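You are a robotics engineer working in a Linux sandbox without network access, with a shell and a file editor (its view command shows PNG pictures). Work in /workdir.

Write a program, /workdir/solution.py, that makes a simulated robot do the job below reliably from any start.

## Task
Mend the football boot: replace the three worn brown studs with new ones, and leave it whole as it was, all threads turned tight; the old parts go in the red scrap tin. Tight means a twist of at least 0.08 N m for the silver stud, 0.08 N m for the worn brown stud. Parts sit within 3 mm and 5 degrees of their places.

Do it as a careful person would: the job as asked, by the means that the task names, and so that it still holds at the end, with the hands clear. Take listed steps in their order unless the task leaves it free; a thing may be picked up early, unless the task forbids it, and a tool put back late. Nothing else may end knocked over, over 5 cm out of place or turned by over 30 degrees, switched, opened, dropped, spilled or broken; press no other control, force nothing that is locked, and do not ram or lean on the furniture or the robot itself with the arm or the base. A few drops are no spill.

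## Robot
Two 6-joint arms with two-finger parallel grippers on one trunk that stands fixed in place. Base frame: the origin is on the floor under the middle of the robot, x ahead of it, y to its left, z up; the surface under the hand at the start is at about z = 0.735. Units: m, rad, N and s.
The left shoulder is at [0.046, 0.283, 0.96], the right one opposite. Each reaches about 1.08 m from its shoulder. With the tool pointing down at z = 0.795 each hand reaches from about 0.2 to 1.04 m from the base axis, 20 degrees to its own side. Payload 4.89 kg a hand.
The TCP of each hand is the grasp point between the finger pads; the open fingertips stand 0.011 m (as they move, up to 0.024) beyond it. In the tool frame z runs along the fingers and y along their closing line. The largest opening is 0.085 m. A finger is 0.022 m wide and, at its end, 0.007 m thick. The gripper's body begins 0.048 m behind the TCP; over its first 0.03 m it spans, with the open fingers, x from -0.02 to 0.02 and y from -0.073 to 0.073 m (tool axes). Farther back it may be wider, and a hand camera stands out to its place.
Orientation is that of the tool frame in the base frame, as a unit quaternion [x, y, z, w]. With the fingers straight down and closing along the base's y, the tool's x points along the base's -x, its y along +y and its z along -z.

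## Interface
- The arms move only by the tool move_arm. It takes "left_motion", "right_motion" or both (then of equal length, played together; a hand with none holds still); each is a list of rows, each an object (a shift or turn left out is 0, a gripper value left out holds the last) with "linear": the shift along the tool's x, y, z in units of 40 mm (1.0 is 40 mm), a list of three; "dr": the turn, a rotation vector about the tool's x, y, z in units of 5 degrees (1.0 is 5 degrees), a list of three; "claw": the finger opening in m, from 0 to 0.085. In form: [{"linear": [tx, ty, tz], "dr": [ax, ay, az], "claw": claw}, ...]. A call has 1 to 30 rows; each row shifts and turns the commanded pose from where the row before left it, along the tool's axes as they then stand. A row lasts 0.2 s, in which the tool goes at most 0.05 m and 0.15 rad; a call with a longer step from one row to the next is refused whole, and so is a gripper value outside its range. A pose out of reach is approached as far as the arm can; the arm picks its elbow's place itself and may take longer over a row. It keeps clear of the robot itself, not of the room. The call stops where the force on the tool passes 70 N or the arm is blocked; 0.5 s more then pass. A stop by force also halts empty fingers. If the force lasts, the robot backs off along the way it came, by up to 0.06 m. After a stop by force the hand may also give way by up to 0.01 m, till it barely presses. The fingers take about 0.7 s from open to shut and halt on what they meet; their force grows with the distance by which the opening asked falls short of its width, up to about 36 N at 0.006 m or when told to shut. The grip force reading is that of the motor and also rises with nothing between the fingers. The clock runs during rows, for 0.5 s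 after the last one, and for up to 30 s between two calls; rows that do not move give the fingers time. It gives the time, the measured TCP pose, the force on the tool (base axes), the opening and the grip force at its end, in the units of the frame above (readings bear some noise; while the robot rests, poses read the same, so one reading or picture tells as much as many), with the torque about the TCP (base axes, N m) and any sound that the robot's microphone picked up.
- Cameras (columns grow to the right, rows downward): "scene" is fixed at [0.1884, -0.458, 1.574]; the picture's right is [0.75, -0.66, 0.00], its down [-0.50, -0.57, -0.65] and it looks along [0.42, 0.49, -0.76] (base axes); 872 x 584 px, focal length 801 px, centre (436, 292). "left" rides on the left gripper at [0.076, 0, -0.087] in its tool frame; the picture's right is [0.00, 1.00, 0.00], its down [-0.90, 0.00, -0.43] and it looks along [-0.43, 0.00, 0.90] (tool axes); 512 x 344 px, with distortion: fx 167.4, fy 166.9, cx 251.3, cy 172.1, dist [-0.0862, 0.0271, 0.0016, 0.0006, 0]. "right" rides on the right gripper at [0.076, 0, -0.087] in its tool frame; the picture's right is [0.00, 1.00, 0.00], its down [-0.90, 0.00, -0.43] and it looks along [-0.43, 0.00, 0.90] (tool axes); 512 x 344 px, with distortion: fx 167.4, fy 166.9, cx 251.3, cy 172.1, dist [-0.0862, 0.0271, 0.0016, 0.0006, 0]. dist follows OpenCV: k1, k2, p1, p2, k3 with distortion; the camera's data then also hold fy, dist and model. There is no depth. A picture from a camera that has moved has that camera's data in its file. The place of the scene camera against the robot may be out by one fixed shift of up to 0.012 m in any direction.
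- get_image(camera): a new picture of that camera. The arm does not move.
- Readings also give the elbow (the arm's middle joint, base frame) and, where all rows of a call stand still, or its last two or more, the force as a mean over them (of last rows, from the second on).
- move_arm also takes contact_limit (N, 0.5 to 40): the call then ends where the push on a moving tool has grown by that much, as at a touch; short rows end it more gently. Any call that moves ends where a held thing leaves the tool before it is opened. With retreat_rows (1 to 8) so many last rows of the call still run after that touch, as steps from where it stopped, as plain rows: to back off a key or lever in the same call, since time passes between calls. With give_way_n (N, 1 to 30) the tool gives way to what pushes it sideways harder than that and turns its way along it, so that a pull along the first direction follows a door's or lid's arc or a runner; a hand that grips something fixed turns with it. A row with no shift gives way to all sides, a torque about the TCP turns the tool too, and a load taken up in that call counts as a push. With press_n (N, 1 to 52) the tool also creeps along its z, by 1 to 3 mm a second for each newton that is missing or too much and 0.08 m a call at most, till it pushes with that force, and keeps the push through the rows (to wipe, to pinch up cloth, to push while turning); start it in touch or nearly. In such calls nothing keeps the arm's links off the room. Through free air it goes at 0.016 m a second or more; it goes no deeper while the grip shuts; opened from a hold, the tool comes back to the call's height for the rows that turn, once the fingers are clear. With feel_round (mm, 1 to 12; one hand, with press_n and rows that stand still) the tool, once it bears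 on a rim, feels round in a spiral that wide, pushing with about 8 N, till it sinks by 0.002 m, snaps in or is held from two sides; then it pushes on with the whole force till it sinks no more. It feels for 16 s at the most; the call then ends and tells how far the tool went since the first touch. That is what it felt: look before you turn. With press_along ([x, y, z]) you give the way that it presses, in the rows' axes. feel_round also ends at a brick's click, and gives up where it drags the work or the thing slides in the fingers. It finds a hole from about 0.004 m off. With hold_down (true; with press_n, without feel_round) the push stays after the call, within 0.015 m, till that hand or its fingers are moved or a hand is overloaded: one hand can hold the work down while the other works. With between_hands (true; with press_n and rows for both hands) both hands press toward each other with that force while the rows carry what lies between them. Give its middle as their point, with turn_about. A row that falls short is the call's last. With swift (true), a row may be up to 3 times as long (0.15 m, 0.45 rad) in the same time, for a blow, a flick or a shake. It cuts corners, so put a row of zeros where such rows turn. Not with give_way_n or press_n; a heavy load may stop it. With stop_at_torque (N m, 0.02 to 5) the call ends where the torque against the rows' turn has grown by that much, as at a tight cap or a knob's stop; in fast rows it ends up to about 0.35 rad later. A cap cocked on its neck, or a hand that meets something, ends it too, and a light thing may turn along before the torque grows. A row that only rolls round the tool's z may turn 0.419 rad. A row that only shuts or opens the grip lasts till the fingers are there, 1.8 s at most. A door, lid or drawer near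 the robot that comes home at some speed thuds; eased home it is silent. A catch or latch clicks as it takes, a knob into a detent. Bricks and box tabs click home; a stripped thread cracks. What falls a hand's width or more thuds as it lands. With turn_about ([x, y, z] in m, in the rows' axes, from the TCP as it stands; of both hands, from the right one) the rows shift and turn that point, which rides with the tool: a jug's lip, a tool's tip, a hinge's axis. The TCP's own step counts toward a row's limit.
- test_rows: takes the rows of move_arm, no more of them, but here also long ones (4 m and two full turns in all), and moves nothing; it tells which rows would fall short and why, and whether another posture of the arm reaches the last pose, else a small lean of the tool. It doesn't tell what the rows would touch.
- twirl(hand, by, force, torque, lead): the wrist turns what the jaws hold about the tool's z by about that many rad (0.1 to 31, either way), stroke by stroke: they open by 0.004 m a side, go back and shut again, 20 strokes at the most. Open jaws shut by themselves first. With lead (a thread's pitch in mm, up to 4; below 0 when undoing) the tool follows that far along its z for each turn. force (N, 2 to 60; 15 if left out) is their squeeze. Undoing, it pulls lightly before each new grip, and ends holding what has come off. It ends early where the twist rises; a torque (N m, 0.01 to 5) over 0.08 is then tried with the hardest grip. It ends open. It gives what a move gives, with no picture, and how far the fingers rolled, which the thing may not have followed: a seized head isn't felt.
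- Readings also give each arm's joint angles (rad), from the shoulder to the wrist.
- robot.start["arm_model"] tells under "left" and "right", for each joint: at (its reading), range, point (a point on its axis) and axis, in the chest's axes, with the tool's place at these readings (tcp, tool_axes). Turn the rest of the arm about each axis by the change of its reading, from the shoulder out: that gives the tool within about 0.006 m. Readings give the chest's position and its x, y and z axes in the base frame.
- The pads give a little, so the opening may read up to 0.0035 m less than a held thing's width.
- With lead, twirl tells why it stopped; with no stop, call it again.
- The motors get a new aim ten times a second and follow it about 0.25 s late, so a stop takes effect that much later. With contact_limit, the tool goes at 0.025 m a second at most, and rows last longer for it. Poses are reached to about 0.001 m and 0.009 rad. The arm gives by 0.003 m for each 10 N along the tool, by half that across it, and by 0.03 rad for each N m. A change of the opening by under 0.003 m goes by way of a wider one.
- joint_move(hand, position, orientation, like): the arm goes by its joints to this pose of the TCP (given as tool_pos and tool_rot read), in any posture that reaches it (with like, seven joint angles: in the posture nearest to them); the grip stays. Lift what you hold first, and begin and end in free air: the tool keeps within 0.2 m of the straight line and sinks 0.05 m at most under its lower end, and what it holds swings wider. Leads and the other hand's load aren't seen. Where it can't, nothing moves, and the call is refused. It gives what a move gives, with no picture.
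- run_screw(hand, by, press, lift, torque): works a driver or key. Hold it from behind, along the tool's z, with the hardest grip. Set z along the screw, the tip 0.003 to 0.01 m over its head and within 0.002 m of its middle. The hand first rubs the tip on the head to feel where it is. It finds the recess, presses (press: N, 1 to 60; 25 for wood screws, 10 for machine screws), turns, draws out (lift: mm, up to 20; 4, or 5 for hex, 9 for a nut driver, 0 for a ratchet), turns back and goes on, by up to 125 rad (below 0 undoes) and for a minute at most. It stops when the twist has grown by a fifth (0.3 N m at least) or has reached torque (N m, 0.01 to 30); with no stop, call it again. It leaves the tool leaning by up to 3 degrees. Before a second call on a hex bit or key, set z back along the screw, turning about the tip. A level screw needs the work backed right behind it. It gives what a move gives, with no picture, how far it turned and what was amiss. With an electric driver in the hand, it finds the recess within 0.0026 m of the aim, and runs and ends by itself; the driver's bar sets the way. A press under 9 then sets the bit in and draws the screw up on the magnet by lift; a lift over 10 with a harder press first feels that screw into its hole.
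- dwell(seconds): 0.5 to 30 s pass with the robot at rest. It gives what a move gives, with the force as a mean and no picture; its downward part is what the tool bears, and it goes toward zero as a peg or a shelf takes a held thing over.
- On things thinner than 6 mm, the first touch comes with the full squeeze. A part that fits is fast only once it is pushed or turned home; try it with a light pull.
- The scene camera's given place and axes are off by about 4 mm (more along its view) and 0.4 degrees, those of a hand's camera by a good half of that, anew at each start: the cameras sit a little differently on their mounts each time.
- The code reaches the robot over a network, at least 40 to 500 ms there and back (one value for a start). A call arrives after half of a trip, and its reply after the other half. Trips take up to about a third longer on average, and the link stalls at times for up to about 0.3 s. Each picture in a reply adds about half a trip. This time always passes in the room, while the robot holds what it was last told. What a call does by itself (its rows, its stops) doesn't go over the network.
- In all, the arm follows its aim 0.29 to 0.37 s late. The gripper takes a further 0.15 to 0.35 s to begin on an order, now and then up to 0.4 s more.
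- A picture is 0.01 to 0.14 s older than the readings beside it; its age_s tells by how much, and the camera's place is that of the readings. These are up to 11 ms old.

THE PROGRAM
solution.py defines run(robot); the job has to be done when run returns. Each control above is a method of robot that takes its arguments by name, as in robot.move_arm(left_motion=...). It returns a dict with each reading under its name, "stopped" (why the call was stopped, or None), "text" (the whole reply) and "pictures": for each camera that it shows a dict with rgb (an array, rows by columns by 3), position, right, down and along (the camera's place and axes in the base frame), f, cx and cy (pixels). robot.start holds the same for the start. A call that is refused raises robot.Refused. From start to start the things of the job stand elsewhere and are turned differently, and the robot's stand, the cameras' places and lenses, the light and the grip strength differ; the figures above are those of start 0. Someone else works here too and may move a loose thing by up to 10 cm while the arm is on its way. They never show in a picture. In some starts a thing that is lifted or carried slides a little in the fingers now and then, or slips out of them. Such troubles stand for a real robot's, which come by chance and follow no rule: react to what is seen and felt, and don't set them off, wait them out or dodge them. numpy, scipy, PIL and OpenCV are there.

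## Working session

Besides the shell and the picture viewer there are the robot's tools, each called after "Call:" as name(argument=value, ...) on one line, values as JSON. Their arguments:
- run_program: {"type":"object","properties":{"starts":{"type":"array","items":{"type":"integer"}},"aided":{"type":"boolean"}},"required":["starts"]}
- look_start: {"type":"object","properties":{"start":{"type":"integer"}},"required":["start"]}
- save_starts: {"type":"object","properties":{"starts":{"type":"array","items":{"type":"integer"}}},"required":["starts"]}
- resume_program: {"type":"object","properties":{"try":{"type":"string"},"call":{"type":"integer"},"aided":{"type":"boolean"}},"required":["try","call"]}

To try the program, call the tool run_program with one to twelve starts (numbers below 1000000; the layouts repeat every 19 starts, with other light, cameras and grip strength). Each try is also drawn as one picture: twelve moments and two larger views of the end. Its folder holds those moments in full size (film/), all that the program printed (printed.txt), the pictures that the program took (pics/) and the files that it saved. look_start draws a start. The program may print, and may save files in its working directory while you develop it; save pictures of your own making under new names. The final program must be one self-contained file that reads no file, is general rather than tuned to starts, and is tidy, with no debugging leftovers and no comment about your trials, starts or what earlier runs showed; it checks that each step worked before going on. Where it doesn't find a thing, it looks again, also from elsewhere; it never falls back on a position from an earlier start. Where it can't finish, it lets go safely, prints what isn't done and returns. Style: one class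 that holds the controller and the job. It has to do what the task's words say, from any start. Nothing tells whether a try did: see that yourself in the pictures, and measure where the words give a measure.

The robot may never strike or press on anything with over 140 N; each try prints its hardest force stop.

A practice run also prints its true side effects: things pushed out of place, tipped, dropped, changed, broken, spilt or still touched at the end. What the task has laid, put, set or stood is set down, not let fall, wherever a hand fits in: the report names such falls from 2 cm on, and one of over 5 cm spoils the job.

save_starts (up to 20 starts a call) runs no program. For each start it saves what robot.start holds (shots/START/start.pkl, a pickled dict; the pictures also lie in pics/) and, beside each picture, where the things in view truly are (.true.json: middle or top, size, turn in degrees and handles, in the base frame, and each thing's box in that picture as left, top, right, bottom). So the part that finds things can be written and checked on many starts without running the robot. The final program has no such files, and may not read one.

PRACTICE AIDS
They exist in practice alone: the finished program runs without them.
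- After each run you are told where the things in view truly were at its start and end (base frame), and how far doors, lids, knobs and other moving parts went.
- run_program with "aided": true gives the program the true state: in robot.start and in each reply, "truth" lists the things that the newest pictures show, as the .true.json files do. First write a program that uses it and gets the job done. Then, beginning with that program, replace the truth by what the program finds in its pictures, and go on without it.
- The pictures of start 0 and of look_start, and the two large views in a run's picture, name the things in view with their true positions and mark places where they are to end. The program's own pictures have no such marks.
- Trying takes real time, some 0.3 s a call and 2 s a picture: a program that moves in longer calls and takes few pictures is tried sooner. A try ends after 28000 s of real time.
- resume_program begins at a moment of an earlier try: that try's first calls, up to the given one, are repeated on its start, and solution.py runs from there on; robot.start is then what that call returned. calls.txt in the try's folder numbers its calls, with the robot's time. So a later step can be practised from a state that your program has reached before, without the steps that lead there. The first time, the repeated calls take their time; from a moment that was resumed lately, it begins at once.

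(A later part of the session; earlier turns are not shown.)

```bash
cd /workdir/dev; cat parts/20_see.py
```

```text
    # ---- Pictures

    def develop(self, camera, picture):
        """Prepares a picture: its colours against the table's, and what the fingers hide."""
        light = np.log(cv2.GaussianBlur(picture["rgb"].astype(np.float32), (0, 0), 0.6) + 6)
        view = Record(camera=camera, origin=np.array(picture["position"], float),
                      axes=np.column_stack([picture[key] for key in ("right", "down", "along")]),
                      focal=np.array([picture["f"], picture.get("fy", picture["f"])]),
                      centre=np.array([picture["cx"], picture["cy"]]),
                      dist=picture.get("dist", np.zeros(5)))
        shown = np.ones(light.shape[:2], np.uint8)
        if camera != "scene":
            position, axes = self.pose(camera)
            for part in gripper_parts(self.state[camera + "_finger_gap"])[:12]:
                pixels = self.project(view, position + part @ axes.T).clip(-2000, 2000)
                cv2.fillConvexPoly(shown, cv2.convexHull(pixels.astype(np.int32)), 0)
            shown = cv2.erode(shown, np.ones((15, 15), np.uint8))
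        view.layers = np.dstack([light[..., 0] - light[..., 1], light[..., 2] - light[..., 1],
                                 light.mean(2), shown]).astype(np.float32)
        if camera not in self.table_tint:
            bright = view.layers[(shown > 0) & (view.layers[..., 2] > 4)][:, :2]
            greenish = bright[bright[:, 0] < np.percentile(bright[:, 0], 20)]
            tint = np.median(greenish, 0)
            for _ in range(5):
                tint = np.median(bright[np.abs(bright - tint).max(1) < 0.06], 0)
            self.table_tint[camera] = tint
        view.layers[..., :2] -= self.table_tint[camera]
        return view

    def eye(self, view):
        """The camera's true place and axes."""
        if view.camera != self.hand:
            return view.origin, view.axes
        return view.origin + view.axes @ self.mount[:3], view.axes @ rot(self.mount[3:])

    def project(self, view, points):
        origin, axes = self.eye(view)
        local = (points - origin) @ axes
        depth = np.maximum(local[..., 2], 1e-4)
        x, y = (local[..., 0] / depth).clip(-9, 9), (local[..., 1] / depth).clip(-9, 9)
        k1, k2, p1, p2, k3 = view.dist
        r = np.minimum(x * x + y * y, 5)
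        gain = 1 + r * (k1 + r * (k2 + r * k3))
        bent = np.stack([x * gain + 2 * p1 * x * y + p2 * (r + 2 * x * x),
                         y * gain + 2 * p2 * x * y + p1 * (r + 2 * y * y)], -1)
        return view.centre + view.focal * bent

    def overhead(self, view, middle, span, step):
        """The picture laid flat on the level plane through middle; rows run along x."""
        ticks = np.arange(-span, span + step / 2, step)
        points = middle + combos(ticks, ticks, [0]).reshape(len(ticks), len(ticks), 3)
        pixels = self.project(view, points).astype(np.float32)
        layers = cv2.remap(view.layers, pixels[..., 0], pixels[..., 1], cv2.INTER_LINEAR)
        return Record(red=layers[..., 0], blue=layers[..., 1], light=layers[..., 2],
                      shown=layers[..., 3] > 0.99, points=points, step=step, eye=self.eye(view)[0])

    @staticmethod
    def colour(sheet, name):
        """How surely each point has the named colour, from 0 to 1."""
        red, blue, lit = sheet.red, sheet.blue, ramp(sheet.light, 2.6, 2.9) * sheet.shown
        if name == "table":
            return lit * ramp(np.hypot(red, 0.7 * blue), 0.13, 0.07)
        if name == "yellow":
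            return lit * ramp(blue + 0.6 * red, -0.08, -0.24) * ramp(red, 0.04, 0.1)
        if name == "red":
            return lit * ramp(red, 0.5, 0.7)
        warm = lit * ramp(blue, 0, -0.05) * ramp(red, 0.75, 0.6)
        if name == "wood":
            return warm * ramp(red, 0.1, 0.2) * ramp(blue + 0.6 * red, -0.1, -0.02)
        return warm * ramp(red, 0.21, 0.3)

    @staticmethod
    def cast(sheet, points):
        """The rows and columns of a sheet in which points appear."""
        corner, rays = sheet.points[0, 0], points - sheet.eye
        scale = (corner[2] - sheet.eye[2]) / np.minimum(rays[..., 2:], -0.01)
        return (sheet.eye[:2] + rays[..., :2] * scale - corner[:2]) / sheet.step

    def paint(self, sheet, image, points, value):
        """Fills the silhouette of a convex body."""
        cells = np.rint(16 * self.cast(sheet, points)[:, ::-1]).astype(np.int32)
        cv2.fillConvexPoly(image, cv2.convexHull(np.ascontiguousarray(cells)), value, shift=4)

    def covered(self, sheets, evidence, bodies):
        """The evidence that lies within the silhouettes of each convex body, as an area."""
        ways = ring(1, 0, 24)[:, :2]
        along = ((np.arange(6) + 0.5) / 6)[:, None]
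        total = 0
        for sheet, votes in zip(sheets, evidence):
            shadow = self.cast(sheet, bodies)
            hull = np.take_along_axis(shadow, (shadow @ ways.T).argmax(1)[..., None], 1)
            edge = np.roll(hull, -1, 1) - hull
            rows, columns = np.moveaxis(hull[:, :, None] + along * edge[:, :, None], -1, 0)
            middle = 0 * rows + rows.mean((1, 2), keepdims=True)
            running = np.pad(np.cumsum(votes, 0) - votes / 2, ((0, 0), (1, 1)))
            at_edge, at_middle = (ndimage.map_coordinates(running, [row, columns + 1], order=1, mode="nearest")
                                  for row in (rows, middle))
            total = total + ((at_edge - at_middle).mean(2) * edge[..., 1]).sum(1) * sheet.step ** 2
        return total

    def fit(self, sheets, evidence, body, seeds, stride):
        """Lays a convex body where it covers most evidence. Seeds are rows of x, y, z and yaw."""
        def best(poses):
            scores = np.concatenate([
                self.covered(sheets, evidence,
                             batch[:, None, :3] + body @ spin(batch[:, 3]).transpose(0, 2, 1))
                for batch in np.array_split(poses, len(poses) // 1000 + 1)])
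            return poses[scores.argmax()], scores.max()

        pose, score = best(seeds)
        moves = combos((0, -1, 1), (0, -1, 1), [0], np.array([0, -1, 1]) / np.abs(body).max())
        while stride > 0.1 * MM:
            better, gain = best(pose + moves * stride)
            if gain > score + 1e-9:
                pose, score = better, gain
            else:
                stride /= 2
        return Record(at=pose[:3], yaw=pose[3], score=score / len(sheets))

    def locate(self, views, name, body, middle, span):
        """Finds a large thing of the named colour whose foot is level with middle."""
        top = middle + UP * body[:, 2].max()
        sheets = [self.overhead(view, top, span, max(span / 200, MM)) for view in views]
        own = [self.colour(sheet, name) for sheet in sheets]
        other = [sheet.shown if name == "yellow" else self.colour(sheet, "table") for sheet in sheets]
        evidence = [mine - (1 - mine) * theirs for mine, theirs in zip(own, other)]
        skip = round(12 * MM / sheets[0].step)
        dense = ndimage.uniform_filter(np.sum(evidence, 0), 3 * skip)[::skip, ::skip].ravel()
        spots = sheets[0].points[::skip, ::skip].reshape(-1, 3)[np.argsort(-dense)[:300]]
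        seeds = [(x, y, middle[2], yaw) for x, y, _ in spots for yaw in np.arange(0, 360, 15) * DEG]
        thing = self.fit(sheets, evidence, body, np.array(seeds), 8 * MM)
        thing.match = thing.score / cv2.contourArea(cv2.convexHull(body[:, :2].astype(np.float32)))
        return thing

    def find_boot(self, views, middle, span):
        return self.locate(views, "yellow", SOLE, np.append(middle[:2], self.table + SOLE_HEIGHT), span)

    def calibrate(self, views):
        """Finds how the hand camera sits on its mount: all views must agree on the sole's lines."""
        local = combos(np.arange(-120, 121, 1.0), np.arange(-45, 46, 1.0), [0]) * MM
        inside = off_boot(local) < -12 * MM
        flat = np.linalg.norm(local[:, None] - SOCKETS, axis=2).min(1) > 16 * MM
        points = placed(self.boot, local[inside & flat])
        expected = np.repeat([2 * MM, 0.25 * DEG], 3)

        def read(images):
            return np.array([ndimage.map_coordinates(image, self.project(view, points).T[::-1], order=1)
                             for view, image in zip(views, images)])

        def disagreement(scaled, images, shown):
            self.mount = scaled * expected
            values = read(images) * shown
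            values /= np.sqrt((values ** 2).sum(1) / (shown.sum(1) + 1))[:, None] + 1e-6
            mean = values.sum(0) / np.maximum(shown.sum(0), 1)
            return np.append((values - mean)[shown], 3 * scaled)

        lines = [cv2.morphologyEx(view.layers[..., 2].copy(), cv2.MORPH_BLACKHAT, np.ones((7, 7)))
                 for view in views]
        for blur in (3, 1):
            images = [ndimage.gaussian_filter(image.astype(float), blur) for image in lines]
            shown = read([view.layers[..., 3] for view in views]) > 0.99
            answer = optimize.least_squares(disagreement, self.mount / expected, loss="soft_l1",
                                            f_scale=0.5, max_nfev=20, args=(images, shown))
            self.mount = answer.x * expected

    def find_brown(self, views, foot):
        """Measures a brown stud that stands near foot; match tells how much of it is there."""
        sheets = [self.overhead(view, foot + UP * HEX_TOP, 24 * MM, 0.5 * MM) for view in views]
        evidence = [2 * self.colour(sheet, "brown") - sheet.shown for sheet in sheets]
        body = stud_corners("brown") + UP * HEX_MIDDLE
        ticks = np.arange(-6, 7, 2) * MM
        seeds = combos(foot[0] + ticks, foot[1] + ticks, [foot[2]], np.arange(0, 60, 15) * DEG)
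        stud = self.fit(sheets, evidence, body, seeds, MM)
        stud.match = stud.score / FLATS ** 2
        return stud
```

```bash
cd /workdir/dev; cat parts/30_room.py parts/40_studs.py
```

```text
    # ---- Room for the hand

    def solids(self, but=None, boot="boot"):
        """All known things as upright solids. The space under the boot is free if it is an overhang."""
        sole = self.table + SOLE_HEIGHT
        foot = Record(at=self.boot.at - UP * SOLE_HEIGHT, yaw=self.boot.yaw)
        solids = [block(foot.at, foot.yaw, (0.27, 0.1, SOLE_HEIGHT), boot)]
        solids += [block(placed(foot, STAND_AT), foot.yaw, size) for size in STAND]
        for socket in self.sockets:
            if socket is not but and socket.has:
                at = np.append(socket.at[:2], sole)
                solids += [block(at, 0, (19 * MM, 19 * MM, 12 * MM), "round"),
                           block(at, 0, (12 * MM, 12 * MM, LENGTH[socket.has] - 2 * MM), "round")]
        solids += [block(np.append(stud.at[:2], stud.face.level), 0, np.array([22, 22, 23]) * MM, "round")
                   for stud in self.loose if stud is not but]
        if self.holder:
            solids.append(block(self.holder.at, self.holder.yaw, HOLDER))
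        if self.tin:
            solids.append(block(self.tin.at, self.tin.yaw, TIN, "hollow"))
        return solids

    def clearance(self, points, solids, caution=0.0):
        """Distance from the solids and, less the caution, from whatever else stands on the bench."""
        nearest = np.full(points.shape[:-1], 0.1)
        if self.floor_plan:
            height = points[..., 2] - self.table
            level = np.searchsorted(STOREYS, height).clip(1, len(STOREYS)) - 1
            beside = self.floor_plan.clutter[(level, *self.plan_cells(points))]
            nearest = np.minimum(nearest, np.maximum(beside, height - STOREYS[-1]) - caution)
        for solid in solids:
            close = points[..., 2] < solid.at[2] + solid.size[2] + 0.075
            for axis in (0, 1):
                close &= np.abs(points[..., axis] - solid.at[axis]) < np.hypot(*solid.size[:2]) / 2 + 0.075
            nearest[close] = np.minimum(nearest[close], distance(solid, points[close]))
        return nearest

    def plan_cells(self, points):
        cells = np.rint((points[..., :2] - self.floor_plan.corner) / self.floor_plan.step).astype(int)
        return tuple(np.moveaxis(cells.clip(0, len(self.floor_plan.bare) - 1), -1, 0))

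    def room(self, poses, gap, solids, caution=0.0):
        """The least clearance of hand and wrist at each pose; only the pads may near the table."""
        positions, axes = map(np.array, zip(*poses))
        parts = gripper_parts(gap)
        if self.held:
            parts.insert(0, self.held.at + ring(9 * MM, 0, 6))
        cloud = np.vstack(parts)
        points = positions[:, None] + cloud @ axes.transpose(0, 2, 1)
        joints = self.posture(positions, axes).joints
        return np.minimum.reduce([self.clearance(points, solids, caution).min(1),
                                  points[:, cloud[:, 2] < -10 * MM, 2].min(1) - self.table,
                                  self.clearance(joints, solids).min(1) - 0.06,
                                  joints[..., 2].min(1) - self.table - 0.07,
                                  SWING - np.abs(joints[..., 1] - self.boot.at[1]).max(1)])

    def roomiest(self, stages, cost, least, ample, solids):
        """The choice with most room, less its cost, or None; more room than ample is no gain.

        Each stage holds a position and axes for every choice."""
        reached = np.all([self.feasible(*stage) for stage in stages], 0)
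        order = [i for i in np.argsort(cost) if reached[i]]
        best, index = -np.inf, None
        for batch in np.array_split(order, len(order) // 40 + 1):
            if not len(batch) or ample - cost[batch[0]] <= best:
                break
            room = np.full(len(batch), ample)
            for at, axes in stages:
                if len(batch):
                    room = np.minimum(room, self.room(zip(at[batch], axes[batch]), OPEN, solids))
                    batch, room = batch[room >= least], room[room >= least]
            merit = room - cost[batch] + 20 * np.minimum(room - 2 * MM, 0)
            if merit.max(initial=-np.inf) > best:
                best, index = merit.max(), batch[merit.argmax()]
        return index

    def roll_cost(self, positions, axes):
        return 0.1 * MM * np.abs(self.posture(positions, axes).roll - self.posture(*self.aim).roll)

    def map_table(self, views):
        """Maps the bare table. Other large things are taken to rise as steeply as a propped leaflet."""
        middle = self.boot.at - UP * SOLE_HEIGHT
        sheets = [self.overhead(view, middle, 0.65, 2 * MM) for view in views]
        bare = np.max([self.colour(sheet, "table") for sheet in sheets], 0) > 0.5
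        points, step, size = sheets[0].points, sheets[0].step, len(bare)
        known = ndimage.binary_fill_holes(np.min([distance(solid, points) for solid in self.solids()], 0) < 0.02)
        clutter = cv2.morphologyEx((~bare & ~known).astype(np.float32), cv2.MORPH_OPEN, np.ones((15, 15)))
        hidden = sum(cv2.warpAffine(clutter, cv2.getRotationMatrix2D((size // 2,) * 2, 0, 1 / part),
                                    clutter.shape) for part in np.linspace(0.005, 1, 200)) / 200
        height = 2 * hidden * np.linalg.norm(points - middle, axis=2)
        height = np.maximum(height, ndimage.maximum_filter(height, 9) - 20 * MM)

        def away(taken):
            return step * (ndimage.distance_transform_edt(~taken) - ndimage.distance_transform_edt(taken))

        self.floor_plan = Record(corner=points[0, 0, :2], step=step,
                                 clutter=np.array([away(height > level + MM) for level in STOREYS]),
                                 bare=away(ndimage.binary_opening(~bare, np.ones((2, 2)))))

    def viewpoints(self, target, count, but=None, heights=(0.045, 0.085, 0.165), pitches=(20, 0, -20, -35)):
        """Poses close to a place from which the camera sees it from different sides."""
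        aims = np.array([(-0.22, -0.49, 1), (-0.22, 0.49, 1), (0.1, 0, 1)])
        yaw, which, height, pitch = combos(np.arange(0, 360, 15) * DEG, range(len(aims)), heights,
                                           np.array(pitches) * DEG).T
        axes = tool_axes(yaw, pitch)
        rays = -unit(np.einsum("nij,nj->ni", axes, aims[which.astype(int)]))
        away = (height + axes[:, 2] @ CAMERA) / rays[:, 2]
        positions = target + rays * away[:, None] - axes @ CAMERA
        sight = target + rays[:, None] * np.linspace(0.018, away, 40).T[..., None]
        view = np.minimum(self.clearance(sight, self.solids(but, "overhang")).min(1), 10 * MM)
        good = self.feasible(positions, axes)
        if good.any():
            poses = zip(positions[good], axes[good])
            good[good] = self.room(poses, FLATS * bool(self.held), self.solids(), 0.02) > 9 * MM
        merit = 200 * view - 10 * away - 0.5 * np.abs(pitch) - 2 * ramp(rays[:, 2], 0.8, 0.55)
        chosen, roll, last = [], self.posture(positions, axes).roll, self.posture(*self.aim).roll
        for _ in range(count if good.any() else 0):
            apart = np.min([np.linalg.norm(rays - rays[i], axis=1) for i in chosen] or [0], 0)
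            score = merit + 3 * np.minimum(apart, 0.75) - 0.1 * np.abs(roll - last)
            chosen.append(np.where(good, score, -np.inf).argmax())
            last = roll[chosen[-1]]
        return [(positions[i], axes[i]) for i in chosen]

    def snap(self, camera=None):
        camera = camera or self.hand
        self.state.update(self.robot.get_image(camera=camera))
        return self.develop(camera, self.state["pictures"][camera])

    def look_at(self, target, count, but=None, **choices):
        poses = self.viewpoints(target, count, but, **choices)
        if not poses:
            raise RuntimeError("there is no room for a closer look")
        return self.views_from(poses)

    def views_from(self, poses):
        views = []
        for position, axes in poses:
            self.travel(position, axes, None if self.held else 0.0)
            views.append(self.snap())
        return views

    # ---- Loose studs

    def faces(self):
        """Where a stud can come to rest: on the table, on the sole or on the holder.

        The contrast is how a stud differs from the face in red and in blue."""
        both = "silver", "brown"
        faces = [Record(level=self.table, rim=None, contrast=(0.22, 0.22), kinds=both),
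                 Record(level=self.boot.at[2], rim=placed(self.boot, SOLE * (0.98, 0.88, 1)),
                        contrast=(0.25, 0.6), kinds=both)]
        if self.holder:
            faces.append(Record(level=self.table + HOLDER[2], rim=placed(self.holder, box(HOLDER)[1::2]),
                                contrast=(-0.3, 0.3), kinds=["silver"]))
        return faces

    def unhidden(self, sheet, face, solids):
        """Where a sheet shows a face, or something on it that is as small as a stud."""
        if face.rim is None:
            free = (self.colour(sheet, "red") < 0.3).astype(np.uint8)
        else:
            free = np.zeros(sheet.red.shape, np.uint8)
            self.paint(sheet, free, face.rim, 1)
        free &= sheet.shown
        for solid in solids:
            if solid.at[2] + solid.size[2] > face.level + 2 * MM:
                under = SOLE + np.outer(np.interp(SOLE[:, 0], *UNDERSIDE), UP)
                upper = np.vstack([under * (1, 0.6, 1), under + UP * SHOULDER, SOLE + UP * SOLE_HEIGHT])
                self.paint(sheet, free, placed(solid, upper if solid.shape == "boot" else box(solid.size)), 0)
        if face.rim is None:
            disc = cv2.getStructuringElement(cv2.MORPH_ELLIPSE, (2 * round(15 * MM / sheet.step) + 1,) * 2)
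            free -= cv2.morphologyEx(free * (np.hypot(sheet.red, 0.7 * sheet.blue) > 0.1), cv2.MORPH_OPEN, disc)
        return ndimage.minimum_filter(free, 2 * round(2.5 * MM / sheet.step) + 1) > 0

    @staticmethod
    def off_tint(sheet, face, free):
        """Red and blue against the surface close by, in parts of the face's contrast."""
        size = 2 * round(18 * MM / sheet.step) + 1
        layers = np.dstack([sheet.red, sheet.blue, (sheet.light - 4) / 2])
        layers[~free] = np.median(layers[free], 0) if free.any() else 0
        usual = cv2.medianBlur((128 + 100 * layers).clip(0, 255).round().astype(np.uint8), size) / 100 - 1.28
        red, blue, light = np.moveaxis(layers - usual, 2, 0)
        if face.rim is not None:
            # Black lines and holes are grey too.
            blue = blue * ramp(light, -0.35, -0.2)
        return red / face.contrast[0], blue / face.contrast[1]

    def spot_studs(self, views, face):
        """Small things on a face that may be studs; the score tells how likely each is."""
        middle, span = (self.boot.at, 0.6) if face.rim is None else (face.rim.mean(0), 0.15)
        middle = np.append(middle[:2], face.level + HEX_TOP)
        solids, sums, weight = self.solids(), dict.fromkeys(face.kinds, 0), 0.3
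        for view in views:
            sheet = self.overhead(view, middle, span, 1.5 * MM)
            free = self.unhidden(sheet, face, solids)
            seen = [ndimage.uniform_filter(free.astype(float), size) for size in (9, 27)]
            trust = seen[0] ** 2 * unit(sheet.eye - sheet.points)[..., 2] ** 4
            weight = weight + trust
            red, blue = self.off_tint(sheet, face, free)
            evidence = {"brown": free * self.colour(sheet, "brown")}
            if face.rim is None:
                evidence["brown"] *= ramp(red, 0.9, 1.6)
                evidence["silver"] = ramp(np.minimum(red, 2 * blue), 0.1, 0.55)
            else:
                evidence["silver"] = ramp(np.maximum(red * (face.contrast[0] < 0), blue), 0.3, 0.8)
                evidence["silver"] *= ramp(sheet.blue, -0.25, -0.1)
            for kind in face.kinds:
                inner, outer = (ndimage.uniform_filter(evidence[kind], size) / (part + 0.05)
                                for size, part in zip((9, 27), seen))
                sums[kind] = sums[kind] + trust * (inner - 1.5 * outer)
        best = np.max(list(sums.values()), 0) / weight
        best *= self.floor_plan.clutter[(0, *self.plan_cells(sheet.points))] > 8 * MM
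        best *= np.interp(np.linalg.norm((sheet.points - self.boot.at)[..., :2], axis=2), (0.32, 0.45), (1, 0.4))
        peaks = np.argwhere((best == ndimage.maximum_filter(best, 17)) & (best > 0.12))
        return [Record(at=sheet.points[cell], face=face, score=best[cell],
                       kind=max(sums, key=lambda kind: sums[kind][cell])) for cell in map(tuple, peaks)]

    def spot_scrap(self, views):
        """The places of the brown studs in the tin, in its own frame."""
        mouth = Record(level=self.table + TIN[2], rim=placed(self.tin, box(TIN)[1::2]))
        votes, weight = 0, 0.2
        for view in views:
            sheet = self.overhead(view, self.tin.at + UP * (TIN_WALL + HEX_TOP), 0.07, MM)
            free = self.unhidden(sheet, mouth, self.solids())
            tint = sheet.blue + 0.3 * sheet.red
            brown = ramp(tint - np.median(tint[free]), -0.12, -0.22) if free.any() else 0
            brown = brown * free * ramp(sheet.red, 0.8, 0.6) * ramp(sheet.red, 0.15, 0.25)
            votes, weight = votes + ndimage.grey_opening(brown, 6), weight + free
        votes = ndimage.gaussian_filter(votes / weight, 4)
        peaks = (votes == ndimage.maximum_filter(votes, 15)) & (votes > 0.25)
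        return list(within(self.tin, sheet.points[peaks]) * (1, 1, 0))

    def draw_stud(self, sheet, pieces, middle, axes, mirror):
        """How a stud would stand out. A silver one does so where it does not mirror the table."""
        image = np.zeros(sheet.red.shape, np.float32)
        ray = unit(middle - sheet.eye)
        for index in (0, 1, 2) if ray @ axes[:, 2] < 0 else (2, 1, 0):
            corners, faces, normals = pieces[index]
            cells = np.rint(16 * self.cast(sheet, middle + corners @ axes.T)[:, ::-1]).astype(np.int32)
            facing = normals @ (ray @ axes)
            shine = np.interp(ray[2] - 2 * facing * (normals @ axes[2]), (-0.9, -0.2, 0.1), (0.02, 0.15, 1))
            shine = np.minimum(shine, 1 if index else 0.3) if mirror else np.ones(len(faces))
            for face in np.flatnonzero(facing < 0):
                cv2.fillConvexPoly(image, cells[faces[face]], shine[face], shift=4)
        return 1 - np.exp(-3 * cv2.GaussianBlur(image, (0, 0), 1.1 * MM / sheet.step))

    def measure_stud(self, views, stud, span=30 * MM):
        """Finds just where and how a stud rests near the place where it was thought to be."""
        step, solids = 0.6 * MM, self.solids(stud)
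        middle = np.append(stud.at[:2], stud.face.level + HEX_MIDDLE)
        pieces = stud_faces(stud.kind)
        scenes = []
        for view in views:
            sheet = self.overhead(view, middle, span + 21 * MM, step)
            free = self.unhidden(sheet, stud.face, solids)
            evidence = ramp(np.hypot(*np.maximum(self.off_tint(sheet, stud.face, free), 0)), 0.09, 1)
            scenes.append((self.overhead(view, middle, 21 * MM, step), free.astype(np.float32),
                           evidence.astype(np.float32)))
        found = []
        for tilt in RESTING[stud.kind]:
            for yaw in np.arange(0, 60 if np.sin(tilt) < 0.1 else 360, 7.5) * DEG:
                axes = stud_axes(tilt, yaw)
                centre = np.append(middle[:2], stud.face.level + rest_height(stud.kind, tilt))
                gain = expected = 0
                for sheet, free, evidence in scenes:
                    image = self.draw_stud(sheet, pieces, centre, axes, stud.kind == "silver")
                    expected = expected + cv2.matchTemplate(free, image ** 2, cv2.TM_CCORR)
                    gain = gain + 2 * cv2.matchTemplate(evidence, image, cv2.TM_CCORR)
                gain = gain - expected
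                cell = np.unravel_index(gain.argmax(), gain.shape)
                near = tuple(slice(first, first + len(image)) for first in cell)
                present = sum((evidence[near] ** 2).sum() for _, _, evidence in scenes)
                found.append(Record(at=centre + np.append(np.array(cell) * step - span, 0), tilt=tilt,
                                    yaw=yaw, gain=gain[cell],
                                    match=gain[cell] / (max(present, expected[cell]) + 20)))
        # Some poses look much alike; the commoner one is taken unless the other fits clearly better.
        return max(found, key=lambda pose: pose.gain * {UPRIGHT: 1.06, ON_CONE: 0.96}.get(pose.tilt, 1))
```

```bash
cd /workdir/dev; cat parts/50_job.py parts/60_work.py
```

```text
    # ---- Getting to know the bench

    def begin(self):
        """Finds the boot, chooses the hand that works on it and measures the height of the sole."""
        views = [self.develop(camera, picture) for camera, picture in self.state["pictures"].items()]
        ahead = np.array([0.65, 0, TABLE + SOLE_HEIGHT])
        self.boot = self.find_boot(views, ahead, 0.6)
        near, far = sorted(self.arms, key=lambda hand: np.linalg.norm(self.arms[hand].base - self.boot.at))
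        self.use(far)
        rest = self.arm.base + (0.3, self.arm.offset, 0.33)
        self.move(rest, self.rolled(rest, 0))
        self.use(near)
        for aside in (-0.2, 0.1, -0.05, 0.25):
            over = (self.boot.at if self.boot.match > 0.15 else ahead + (0, aside, 0)) + UP * 0.19
            self.move(over, self.leaned(over, self.rolled(over, 0)), claw=0.0)
            wide = self.snap()
            self.boot = self.find_boot([wide], over, 0.4)
            if self.boot.match > 0.4 and np.linalg.norm((self.boot.at - over)[:2]) < 0.08:
                break
        else:
            raise RuntimeError("the boot was not found")
        waist = placed(self.boot, WAIST)
        self.move(waist + UP * 0.055, self.leaned(waist + UP * 0.055, self.rolled(waist, 0)))
        if not self.shift(-0.05, step=2 * MM, contact_limit=2):
            raise RuntimeError("the sole was not felt where it was seen")
        self.table = self.pose()[0][2] - FINGERTIP - SOLE_HEIGHT
        self.shift(0.06)
        self.boot = self.find_boot([wide], self.boot.at, 0.2)
        views = [wide]
        for height in (0.085, 0.12, 0.16):
            views += self.circle_boot(height)
            self.calibrate(views)
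            self.boot = self.find_boot(views, self.boot.at, 0.2)
            if self.find_sockets(views):
                return self.take_stock(views)
        raise RuntimeError("the worn studs were not found")

    def circle_boot(self, height=0.085):
        """Four views that look down past both ends of the boot on both its sides."""
        poses = []
        for roll in np.array([2.35, 0.8, -0.8, -2.35]) * (1 if self.posture(*self.aim).roll > 0 else -1):
            over = self.boot.at + UP * height
            facing = self.rolled(over, roll)[:, 0] @ spin(self.boot.yaw)[:, 0]
            over = placed(self.boot, (0.05 if facing > 0 else -0.07, 0, height))
            poses.append((over, self.leaned(over, self.rolled(over, roll))))
        return self.views_from(poses)

    def find_sockets(self, views):
        """Tells the brown studs from the silver ones and, if all are seen, sets the boot's place by them."""
        feet = SOCKETS + UP * (BOSS - SHANK)
        studs = [self.find_brown(views, foot) for foot in placed(self.boot, feet)]
        worn = np.array([stud.match > 0.15 for stud in studs])
        if worn.sum() != WORN:
            return False
        seen, model = np.array([stud.at for stud in studs])[worn], feet[worn]
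        spread = (seen - seen.mean(0)) @ (1, 1j, 0), (model - model.mean(0)) @ (1, -1j, 0)
        self.boot.yaw = np.angle(spread[0] @ spread[1])
        self.boot.at = seen.mean(0) - spin(self.boot.yaw) @ model.mean(0)
        self.sockets = [Record(at=foot, has="brown" if old else "silver", undo=old, tight=False, tries=0,
                               turned=THREAD, yaw=stud.yaw if old else self.boot.yaw)
                        for foot, stud, old in zip(placed(self.boot, feet), studs, worn)]
        return True

    def take_stock(self, views):
        """Finds the tin, the holder, the bare table and all that may be a loose stud."""
        middle = self.boot.at - UP * SOLE_HEIGHT
        holder = self.locate(views, "wood", box(HOLDER), middle, 0.35)
        self.holder = holder if holder.match > 0.25 else None
        self.find_tin(views, middle, 0.42)
        known, self.loose = [stud for stud in self.loose if stud.score == CERTAIN], []
        self.map_table(views)
        self.loose = known + [stud for face in self.faces() for stud in self.spot_studs(views, face)
                              if all(np.linalg.norm(stud.at - other.at) > FLATS for other in known)]

    def find_tin(self, views, middle, span):
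        tin = self.locate(views, "red", box(TIN), middle, span)
        if self.tin:
            tin.yaw = self.tin.yaw + wrap(tin.yaw - self.tin.yaw, np.pi)
        self.tin = tin if tin.match > 0.15 else None

    def survey(self, radius=None):
        """Looks the bench over again; given a radius, also that far round the boot or, if it is 0, under it."""
        views = self.circle_boot()
        if radius:
            for target in self.boot.at + ring(radius, -SOLE_HEIGHT, 8 if radius < 0.3 else 14):
                views += self.views_from(self.viewpoints(target, 1, heights=[0.17], pitches=[0, 20]))
        elif radius is not None:
            for target in placed(self.boot, [(along, 0, HEX_MIDDLE - SOLE_HEIGHT) for along in (0.02, 0.09)]):
                views += self.views_from(self.viewpoints(target, 4, heights=[0.05, 0.09], pitches=[-20, -35, -50]))
        self.take_stock(views)

    # ---- Taking and setting down

    def choose_grasp(self, stud, tilt, run=0.0):
        """A pose in which to take a stud by its hexagon such that it can be set down at tilt.

        Given a run, the hand goes that far along its own axis, which can take it under the boot."""
        standing = np.sin(stud.tilt) < 0.1
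        # A lying stud may be taken askew only if it is to stay lying.
        yaws = np.arange(0, 360, 7.5 if standing else 15 if tilt == stud.tilt else 180) * DEG
        yaw, pitch, aside = combos(yaws, np.arange(-50, 66, 5) * DEG, np.array([0, -2, 2, -4, 4]) * MM).T
        facing = np.where(np.cos(yaw) > 0, 0, np.pi) if standing else -yaw
        after = pitch + (stud.tilt - tilt) * np.cos(facing)
        depth = np.full(len(yaw), 4 * MM)
        for lean, height in ((pitch, rest_height(stud.kind, stud.tilt) - 0.3 * MM),
                             (after, rest_height(stud.kind, tilt) + 0.3 * MM)):
            spare = height - PAD * np.abs(np.sin(lean)) - aside * np.sin(lean)
            depth = np.minimum(depth, spare / np.maximum(np.cos(lean), 0.1))
        axes = tool_axes(stud.yaw + yaw, pitch)
        across = (HEX_MIDDLE - LENGTH[stud.kind] / 2) * axes[..., 1] @ stud_axes(stud.tilt, stud.yaw)[:, 2]
        inside = np.column_stack([aside, across, FINGERTIP - depth])
        positions = stud.at - np.einsum("nij,nj->ni", axes, inside)
        cost = self.roll_cost(positions, axes) + 0.2 * np.abs(aside) + 2 * (4 * MM - depth)
        cost += 2 * MM * (pitch != 0) + 2 * MM * np.abs(pitch)
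        cost += 4 * MM * np.abs(wrap(yaw - 30 * DEG, 60 * DEG)) if standing else 12 * MM * np.abs(np.sin(yaw))
        for other in self.failed:
            apart = np.linalg.norm(positions - other.at, axis=1) / MM
            cost += 20 * MM * ramp(apart + 20 * np.linalg.norm(axes - other.axes, axis=(1, 2)), 20, 5)
        good = np.flatnonzero((depth > 2 * MM) & (after > -51 * DEG) & (after < 66 * DEG))
        stages = [(positions[good], axes[good])]
        for back, up in ((0.3, 0), (0.6, 0), (1, 0), (1, 0.5), (1, 1)) if run else ():
            stages.append((positions[good] + run * (up * UP - back * axes[good, :, 2]), axes[good]))
        index = self.roomiest(stages, cost[good], 0.0, 7 * MM, self.solids(stud, "overhang" if run else "boot"))
        if index is None:
            return None
        best = good[index]
        return Record(at=positions[best], axes=axes[best], pitch=after[best], facing=facing[best],
                      tilt=tilt, run=run)

    def pick(self, stud):
        """Looks at a loose stud and takes it. One that has dropped into a socket is to be unscrewed."""
        self.missed.append(stud.at)
        views = self.look_at(np.append(stud.at[:2], stud.face.level + HEX_MIDDLE), 3, stud)
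        seen = self.measure_stud(views, stud)
        if seen.match < LEAST_MATCH[stud.kind]:
            self.loose = [other for other in self.loose if other is not stud]
            if stud.score > LIKELY:
                raise RuntimeError(f"a {stud.kind} stud is not where it was seen")
            self.missed += [stud.at] * TRIES
            return
        stud.at, stud.tilt, stud.yaw, stud.score = seen.at, seen.tilt, seen.yaw, CERTAIN
        for socket in self.holding(None):
            if np.linalg.norm(socket.at + UP * (SHANK + HEX_MIDDLE - BOSS) - stud.at) < 3.5 * MM:
                socket.has, socket.undo = stud.kind, True
                break
        else:
            self.take(stud)
        self.missed.pop()
        self.loose = [other for other in self.loose if other is not stud]
        self.searches[stud.kind] = 0

    def take(self, stud):
        """Lifts a stud: a new one such that it can be used, or else set down a step nearer to upright."""
        usable = stud.kind == "silver" and stud.face.rim is None
        grasp = (usable and self.choose_grasp(stud, LEVEL if stud.tilt > LEVEL else UPRIGHT)
                 or self.choose_grasp(stud, stud.tilt) or self.choose_grasp(stud, stud.tilt, 0.09))
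        if not grasp:
            raise RuntimeError(f"there is no room to take a {stud.kind} stud")
        self.failed.append(grasp)
        back = -grasp.axes[:, 2]
        left = self.approach(grasp.at + grasp.run * back, grasp.axes, OPEN, stud)
        if grasp.run:
            self.entry = self.aim[0]
            left = self.lower(grasp.at, grasp.run, back) if left is None else grasp.run
        if left is not None and left > 2.5 * MM:
            raise RuntimeError("the fingers met something on their way to a stud")
        self.trim(grasp.at, contact_limit=2.5)
        position, axes = self.pose()
        gap = self.grip(0.0)
        if not 0.8 * FLATS < gap < LENGTH["silver"] + MM:
            raise RuntimeError("the fingers did not close on a stud")
        self.held = Record(kind=stud.kind, at=(stud.at - position) @ axes * (1, 0, 1), tilt=grasp.tilt,
                           pitch=grasp.pitch, facing=grasp.facing,
                           ready=usable and stud.tilt == grasp.pitch == 0 and 0.9 < gap / FLATS < 1.22)
        self.lift()
        self.failed.pop()

    def set_down(self, spots, costs, ground, pitches):
        """Lowers the held stud on the best of some spots till it touches. Returns the height left."""
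        which, yaw, pitch = combos(range(len(spots)), np.arange(0, 360, 15) * DEG, pitches).T
        which = which.astype(int)
        axes = tool_axes(yaw, pitch)
        middles = spots[which] * (1, 1, 0) + UP * (ground + rest_height(self.held.kind, self.held.tilt))
        positions = middles - axes @ self.held.at
        cost = self.roll_cost(positions, axes) + costs[which] + 8 * MM * np.abs(pitch)
        stages = [(positions, axes)]
        if self.held.kind == "silver" and self.held.tilt == LEVEL:
            # It must lie such that there is room for the grasp that stands it up.
            for skew in (-15 * DEG, 15 * DEG):
                again = tool_axes(yaw + self.held.facing + skew, LEVEL - 115 * DEG)
                stages.append((middles - again[..., 2] * (FINGERTIP - 2 * MM), again))
        index = self.roomiest(stages, cost, 2 * MM, 12 * MM, self.solids())
        if index is None:
            raise RuntimeError("there is no room to set a stud down")
        left = self.approach(positions[index] - UP * 12 * MM, axes[index])
        if left is None:
            raise RuntimeError("the stud found no ground where it was to be set down")
        return left - 12 * MM

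    def release(self):
        self.held = None
        self.grip(OPEN)
        self.lift()

    def put_aside(self):
        """Sets the held stud on a free part of the table, from where it is easily taken again."""
        ticks = np.arange(-0.3, 0.31, 0.025)
        spots = (self.boot.at * (1, 1, 0) + UP * (self.table + 5 * MM)) + combos(ticks, ticks, [0])
        space = np.minimum(self.clearance(spots, self.solids()), self.floor_plan.bare[self.plan_cells(spots)])
        handy = np.abs(np.linalg.norm((spots - self.arm.base)[:, :2], axis=1) - 0.55)
        cost = 0.2 * np.maximum(0.08 - space, 0) + 0.01 * (handy + np.linalg.norm(spots - self.aim[0], axis=1))
        best = np.argsort(cost)[:40]
        self.set_down(spots[best], cost[best], self.table, [self.held.pitch])
        position, axes = self.pose()
        self.loose.append(Record(at=position + axes @ self.held.at, face=self.faces()[0], kind=self.held.kind,
                                 score=CERTAIN))
        self.release()

    def look_at_tin(self):
        """Measures the tin's place and counts what lies in it."""
        views = self.look_at(self.tin.at + UP * TIN[2], 2, heights=[0.14], pitches=[0])
        self.find_tin(views, self.tin.at, 0.22)
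        if not self.tin:
            raise RuntimeError("the tin is not where it was")
        scrap = self.spot_scrap(views)
        self.filled += scrap
        self.scrapped = max(self.scrapped, len(scrap))

    def discard(self):
        """Sets the held stud down in the tin."""
        self.look_at_tin()
        local = combos(np.arange(-21, 22, 7), np.arange(-36, 37, 6), [0]) * MM
        apart = np.linalg.norm(local - np.reshape(self.filled, (-1, 1, 3)), axis=2)
        crowd = np.interp(apart.min(0, initial=1) / MM, (8, 17, 26), (60, 8, 0)) * MM
        left = self.set_down(placed(self.tin, local), crowd, self.table + TIN_WALL, np.array([0, -20, 20]) * DEG)
        place, count = self.pads(), self.scrapped + 1
        self.filled.append(within(self.tin, place) * (1, 1, 0))
        if left > 21 * MM:
            raise RuntimeError("the stud met the rim of the tin")
        self.release()
        self.look_at_tin()
        if (np.abs(within(self.tin, place)) > TIN / 2)[:2].any():
            raise RuntimeError("a stud was set down beside the tin")
        self.scrapped = max(self.scrapped, count)

    # ---- Threads

    def take_hold(self, socket, roll):
        """Closes the fingers on two flats of a mounted stud, with the wrist near the given roll."""
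        position = socket.at + UP * (GRIP_HEIGHT + PITCH * (THREAD - socket.turned))
        axes = self.rolled(position, roll)
        skew = wrap(socket.yaw - np.arctan2(axes[1, 0], axes[0, 0]), 60 * DEG)
        axes = spin(skew) @ axes
        if np.linalg.norm(self.aim[0] - position) < 6 * MM:
            self.roll(self.posture(position, axes).roll - self.posture(*self.aim).roll, claw=OPEN)
            self.move(self.aim[0], axes)
        elif self.approach(position, axes, OPEN, socket) is not None:
            raise RuntimeError("the fingers met something on their way to a mounted stud")
        self.trim(position)
        gap = self.grip(0.0)
        if gap < 0.25 * FLATS and socket.has == "silver":
            socket.has, socket.undo, socket.turned = None, False, 0.0
        if not 0.9 * FLATS < gap < 1.22 * FLATS:
            raise RuntimeError("the fingers did not close on a mounted stud")
        self.centre(socket)

    def centre(self, socket):
        """Shut fingers tell where a socket's axis is, along their closing line."""
        axes = self.pose()[1]
        line = axes[:, 1] * (1, 1, 0)
        socket.at = socket.at + line * ((self.pads() - socket.at) @ line)
        socket.yaw = np.arctan2(axes[1, 0], axes[0, 0])

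    def turn(self, socket, angle, **options):
        """Turns the gripped stud, following its thread. Returns why it stopped early."""
        before = self.posture(*self.pose()).roll
        stopped = self.roll(angle, -PITCH * angle, **options)
        socket.turned = np.clip(socket.turned + self.posture(*self.pose()).roll - before, 0, THREAD)
        self.centre(socket)
        return stopped

    def threaded(self):
        """Tries the gripped stud with a light pull; if it comes away, the hand stays up."""
        before = self.pose()[0][2]
        self.shift(5 * MM, step=2 * MM)
        if self.feel("mean force") > -2 and self.pose()[0][2] > before + 2 * MM:
            return False
        self.shift(-5 * MM)
        return True

    def unscrew(self, socket):
        """Undoes a stud stroke by stroke and lifts it out."""
        for _ in range(12):
            self.take_hold(socket, STROKE / 2 - 0.15)
            self.turn(socket, -STROKE / 2 - 0.15 - self.posture(*self.aim).roll)
            if socket.turned < 2 * STROKE and not self.threaded():
                break
            self.grip(OPEN)
        else:
            raise RuntimeError("a stud does not come out")
        self.held = Record(kind=socket.has, at=UP * (GRIP_HEIGHT - HEX_MIDDLE), tilt=UPRIGHT, pitch=0.0,
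                           ready=False)
        socket.has, socket.undo, socket.turned = None, False, 0.0
        self.lift()

    def start_thread(self, socket):
        """Feels the held stud into a socket and turns it till the thread has taken."""
        self.held.ready = False
        touch = socket.at + UP * (SHANK + HEX_MIDDLE)
        axes = self.rolled(touch + UP * FINGERTIP, -STROKE / 2)
        position = touch - axes @ self.held.at
        left = self.approach(position + UP * 8 * MM, axes)
        if left is None:
            self.trim(position + UP * 8 * MM)
            left = self.lower(position - UP * 5 * MM, 13 * MM)
        if left is None:
            raise RuntimeError("the stud did not meet its socket")
        socket.has, socket.undo, socket.tight = "silver", True, False
        self.follow([self.aim] * 3, press_n=6, feel_round=4)
        position, axes = self.aim = self.pose()
        turns = spin(-np.linspace(0, 150 * DEG, 21)[1:])
        self.follow([(socket.at + turn @ (position - socket.at), turn @ axes) for turn in turns], press_n=4)
        self.aim = self.pose()
        socket.undo = False
        if not self.threaded():
            socket.has = None
            raise RuntimeError("the thread did not take")
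        self.held, socket.turned = None, 150 * DEG
        self.centre(socket)
        self.grip(OPEN)

    def tighten(self, socket):
        """Runs a stud down till the wrist feels that it is tight; one that binds early is to be undone."""
        for _ in range(14):
            self.take_hold(socket, -STROKE / 2 + 0.15 if socket.turned < THREAD else 0.0)
            angle = STROKE / 2 + 0.15 - self.posture(*self.aim).roll
            step = 0.3 if socket.turned + angle < THREAD - 100 * DEG else 0.08
            if self.turn(socket, angle, step=step, stop_at_torque=0.15):
                for _ in range(6):
                    if self.feel("moment", 3) > TIGHT:
                        socket.tight = socket.turned > THREAD - STROKE
                        socket.undo = not socket.tight
                        return self.release()
                    self.turn(socket, 1.5 * DEG)
            self.grip(OPEN)
        raise RuntimeError("a stud does not get tight")
```

```bash
cd /workdir/dev; cat parts/70_mend.py parts/90_run.py; cat dbg.py; cat x4.py; cat sub.py; cat off.py
```

```text
    # ---- The job

    def search(self, what):
        """Looks for something from a new ring of places. Returns False when all have been tried."""
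        if self.searches[what] == len(SEARCH_RINGS):
            return False
        self.survey(SEARCH_RINGS[self.searches[what]])
        self.searches[what] += 1
        return True

    def candidates(self, least=LIKELY):
        """The loose studs that are worth a try, the likeliest first."""
        def misses(stud):
            return sum(np.linalg.norm((place - stud.at)[:2]) < FLATS for place in self.missed)

        studs = [stud for stud in self.loose if stud.score > least and misses(stud) < TRIES]
        return sorted(studs, key=lambda stud: 0.05 * misses(stud) - stud.score)

    def fetch(self, kind, needed=True):
        """Takes the likeliest loose stud of a kind, or searches for one. Returns False if there is none."""
        for stud in self.candidates(0 if needed and self.searches[kind] else LIKELY):
            if stud.kind == kind:
                self.pick(stud)
                return True
        return needed and self.search(kind)

    def holding(self, kind):
        return [socket for socket in self.sockets if socket.has == kind]

    def next_step(self):
        """Does the next thing that is to be done. Returns False when there is none."""
        sockets = sorted((socket for socket in self.sockets if socket.tries < 3 * TRIES), key=lambda s: s.tries)
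        undo = [socket for socket in sockets if socket.undo]
        slack = [socket for socket in sockets if socket.has == "silver" and not socket.tight]
        empty = [socket for socket in sockets if not socket.has]
        astray = WORN - len(self.holding("brown")) - self.scrapped
        on_sole = [stud for stud in self.candidates() if stud.face.level == self.boot.at[2]]
        if self.unsure:
            self.back_off()
            self.survey()
            if self.tin and astray > 0:
                self.look_at_tin()
            self.unsure = False
        elif not self.tin and self.search("tin"):
            pass
        elif self.held and self.held.kind == "brown" and self.tin:
            self.discard()
        elif self.held and self.held.ready and empty:
            self.work(self.start_thread, empty[0])
        elif self.held:
            self.put_aside()
        elif on_sole:
            self.pick(on_sole[0])
        elif undo:
            self.work(self.unscrew, undo[0])
        elif slack:
            self.work(self.tighten, slack[0])
        elif self.tin and self.fetch("brown", astray > 0) or empty and self.fetch("silver"):
            pass
        elif not self.checked:
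            self.survey()
            self.checked = True
        else:
            return False
        return True

    @staticmethod
    def work(step, socket):
        socket.tries += 1
        step(socket)

    def back_off(self):
        """Lets go of anything that is not carried and rises clear of it."""
        if not self.held:
            self.grip(OPEN)
        self.lift(contact_limit=10)

    def withdraw(self):
        """Leaves the hand empty and well above the bench."""
        self.back_off()
        if self.held:
            try:
                self.put_aside()
            except RuntimeError:
                self.shift(self.table - self.pads()[2], step=4 * MM, contact_limit=2.5)
                self.release()
        over = np.append(self.aim[0][:2], max(self.aim[0][2], self.table + 0.25))
        self.move(over, self.leaned(over, self.aim[1]))

    def mend(self):
        try:
            self.begin()
            for _ in range(90):
                try:
                    if not self.next_step():
                        break
                except RuntimeError as trouble:
                    print(f"Looking again, since {trouble}.")
                    self.unsure = True
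        except RuntimeError as trouble:
            print(f"Giving up, since {trouble}.")
        try:
            self.withdraw()
        except RuntimeError as trouble:
            print(f"The hand could not be withdrawn, since {trouble}.")
        self.report()

    def report(self):
        tight = sum(socket.tight for socket in self.holding("silver"))
        if tight < len(SOCKETS):
            print(f"Not done: only {tight} of the {len(SOCKETS)} sockets are known to hold a tight silver stud.")
        if self.scrapped < WORN:
            print(f"Not done: only {self.scrapped} of the {WORN} worn studs were set down in the tin.")


def run(robot):
    Cobbler(robot).mend()


import pickle, time, sys
np.set_printoptions(precision=4, suppress=True, linewidth=200)
class Dev(Cobbler):
    n=0; truth=None; tag=''; calls=0
    def stack(self,skip=1):
        f=sys._getframe(skip+1); names=[]
        while f and len(names)<4:
            if f.f_code.co_name in ('run','mend'): break
            if f.f_code.co_name not in('move','shift','<module>','next_step','follow') and (not names or names[-1]!=f.f_code.co_name): names.append(f.f_code.co_name)
            f=f.f_back
        return '<'.join(names)
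    def follow(self,poses,claw=None,**o):
        try:
            return super().follow(poses,claw,**o)
        finally:
            s=self.state; h=self.hand; p,R=self.pose(); t=''
            if s.get('truth'):
                self.truth=s['truth']
                c=[x for x in s['truth'] if 'stud' in x['name'] and 'holder' not in x['name'] and np.linalg.norm(np.array(x['centre'])-self.pads())<0.02]
                t=' '.join('T%s%s y%d t%d f%s'%(x['name'][0],x['centre'],x['yaw'],x['tilt'],x['foot_top_z'][0]) for x in c)
            self.log('%.0f'%s['time'],self.stack(),len(poses),p,'e',((p-poses[-1][0])*1000).round(1),'lean %.1f'%np.degrees(np.arccos(min(1,-R[2,2]))),'q %.2f'%s[h+'_joint angles'][6],'gap',s[h+'_finger_gap'],'F',s[h+'_wrist_force'],'Mz',s[h+'_moment'][2],list(o.values()) or '',(s['stopped'] or '').replace('stopped in ','').replace(' (right hand)','')[:50],t)
    def feel(self,name,count=1):
        v=super().feel(name,count); self.log('   feel',name,round(v,3)); return v
    def log(self,*a):
        with open('log.txt','a') as f: print(*a,file=f)
    def snap(self,camera=None):
        v=super().snap(camera); s=self.state; self.n+=1
        if s.get('truth'): self.truth=s['truth']
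        pickle.dump({'pic':dict(s['pictures'][v.camera]),'r':{k:x for k,x in s.items() if k not in('pictures','text')},'mount':self.mount,'table':self.table,'tag':self.stack(),
                     'world':pickle.dumps({k:getattr(self,k) for k in('boot','tin','holder','sockets','loose','table_tint','held','filled')})},open('p%03d.pkl'%self.n,'wb'))
        v.n=self.n; self.log('   PIC',self.n)
        return v
    def measure_stud(self,views,stud,*a,**k):
        F=super().measure_stud(views,stud,*a,**k); f=F[0] if isinstance(F,list) else F
        T=[x for x in self.truth or [] if 'stud' in x['name'] and np.linalg.norm(np.array(x['centre'])-f.at)<0.04]
        self.log('   MEASURE',stud.kind,[v.n for v in views],f.at,'t%d y%d m%.2f'%(round(f.tilt/DEG),f.yaw/DEG,f.match),[(x['centre'],x['yaw'],x['tilt']) for x in T])
        return F
    def choose_grasp(self,stud,tilt,run=0.0):
        g=super().choose_grasp(stud,tilt,run)
        self.log('   GRASP to t%d'%round(tilt/DEG),g and 'after %d room %.1f'%(round(g.pitch/DEG),1000*self.room([(g.at,g.axes)],OPEN,self.solids(stud,"overhang"))[0]),run)
        return g
    def take_stock(self,views):
        super().take_stock(views)
        self.log('   STOCK tin',self.tin and (self.tin.at,round(self.tin.yaw/DEG),round(self.tin.match,2)),[(s.kind[0],s.at[:2].round(3).tolist(),round(float(s.score),2)) for s in self.loose])
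    def tighten(self,socket):
        self.total=socket.turned
        try: return super().tighten(socket)
        finally: self.log('   TIGHT after',round(self.total/DEG),socket.tight)
    def turn(self,socket,angle,**o):
        a=self.posture(*self.pose()).roll; r=super().turn(socket,angle,**o); self.total=getattr(self,'total',0)+self.posture(*self.pose()).roll-a; return r
def run(robot):
    pickle.dump(dict(robot.start),open('start.pkl','wb'))
    b=Dev(robot); b.mend()
class Drop(Dev):
    drops=0; when=None; token=None; rng=None
    def follow(s,poses,claw=None,**o):
        if s.held and s.rng is None: s.rng=np.random.default_rng(int(s.boot.at[0]*1e7))
        if s.held and s.token is not s.held:
            s.token=s.held; s.when=s.state['time']+s.rng.uniform(0,22) if s.drops<2 and s.rng.random()<0.45 else None
        if s.held and s.when and claw is None and 'press_n' not in o and s.state['time']+0.25*len(poses)+0.7>s.when and 'start_thread' not in s.stack(0).split('<')[:1] and 'threaded' not in s.stack(0):
            s.when=None; s.drops+=1; k=s.rng.integers(1,len(poses)+1)
            r=super().follow(poses[:k],claw,**o)
            if r: return r
            p=s.pads(); print('DROP',s.held.kind,(within(s.boot,p)*1000).round())
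            super().follow([s.aim],0.022); super().follow([s.aim],0.0)
        return super().follow(poses,claw,**o)
def run(robot):
    pickle.dump(dict(robot.start),open('start.pkl','wb'))
    b=Drop(robot); b.mend()
def sub(f,a,b,n=1):
    s=open('/workdir/dev/parts/'+f).read(); assert s.count(a)>=1,(f,a); open('/workdir/dev/parts/'+f,'w').write(s.replace(a,b) if n==0 else s.replace(a,b,n))
import sys,glob,pickle,time,types
sys.path.insert(0,'/workdir/dev')
import numpy as np, cv2
np.set_printoptions(precision=2,suppress=True,linewidth=200)
def load(f): return pickle.load(open(f,'rb'))
def source():
    return ''.join(open(f).read() for f in sorted(glob.glob('/workdir/dev/parts/*.py')))
G={}; exec(compile(source(),'sol','exec'),G); globals().update({k:v for k,v in G.items() if not k.startswith('__')})
def make(start):
    return Cobbler(types.SimpleNamespace(start=start))
def view(b,f,cam='right'):
    d=load(f); b.state.update(d['r']); return b.develop(cam,d['pic'])

def world(b,D):
    b.mount=D['mount']; b.table=D['table']
    for k,v in pickle.loads(D['world']).items(): setattr(b,k,v)
    for s in b.loose:
        if not hasattr(s,'face'): s.face=Record(level=b.table,rim=None,contrast=(0.22,0.22))
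def scene(run,ns):
    d=glob.glob('/workdir/runs/'+run)[0]
    b=make(load(d+'/start.pkl')); b.use('right'); V=[]
    for n in ns:
        f=d+'/p%03d.pkl'%n; D=load(f); world(b,D); v=view(b,f); v.rgb=D['pic']['rgb']; V.append(v)
    return b,V
def crop(b,v,at,half=22,size=200,gain=None):
    c=b.project(v,np.array(at)); s=size/(2*half)
    M=np.array([[s,0,size/2-s*c[0]],[0,s,size/2-s*c[1]]])
    im=cv2.warpAffine(v.rgb,M,(size,size),flags=cv2.INTER_CUBIC)[...,::-1].astype(float)
    return (255*(im/max(np.percentile(im,99.5),1))**0.7).clip(0,255).astype(np.uint8)

import json
def plain_view(b,f,gap=0.0):
    """View from a plain run's pics/NNN_right.png"""
    j=json.load(open(f[:-4]+'.json')); j['rgb']=cv2.imread(f)[...,::-1].copy()
    C=np.column_stack([j[k] for k in('right','down','along')])
    T=np.column_stack([[0,1,0],unit(np.array([-0.903,0,-0.429])),unit(np.array([-0.429,0,0.903]))])
    A=Rotation.from_matrix(C@T.T); p=np.array(j['position'])-A.as_matrix()@CAMERA
    b.state.update({'right_tool_pos':p,'right_tool_rot':A.as_quat(),'right_finger_gap':gap})
    v=b.develop('right',j); v.rgb=j['rgb']; return v
def survey_sets():
    for d in sorted(glob.glob('/workdir/runs/01[4678]_start*')):
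        try:
            b,V=scene(d.split('/')[-1],range(1,6)); world(b,load(d+'/p006.pkl'))
        except Exception as e: continue
        yield d.split('/')[-1],b,V
def start100():
    b=make(load('/workdir/runs/018_start81/start.pkl')); b.use('right')
    V=[plain_view(b,'/workdir/runs/019_start100/pics/%03d_right.png'%n) for n in (4,11,13,16,18)]
    b.boot=b.find_boot(V[:1],np.array([0.68,-0.1]),0.3); b.calibrate(V); b.boot=b.find_boot(V,b.boot.at,0.2)
    return '019_start100',b,V
```

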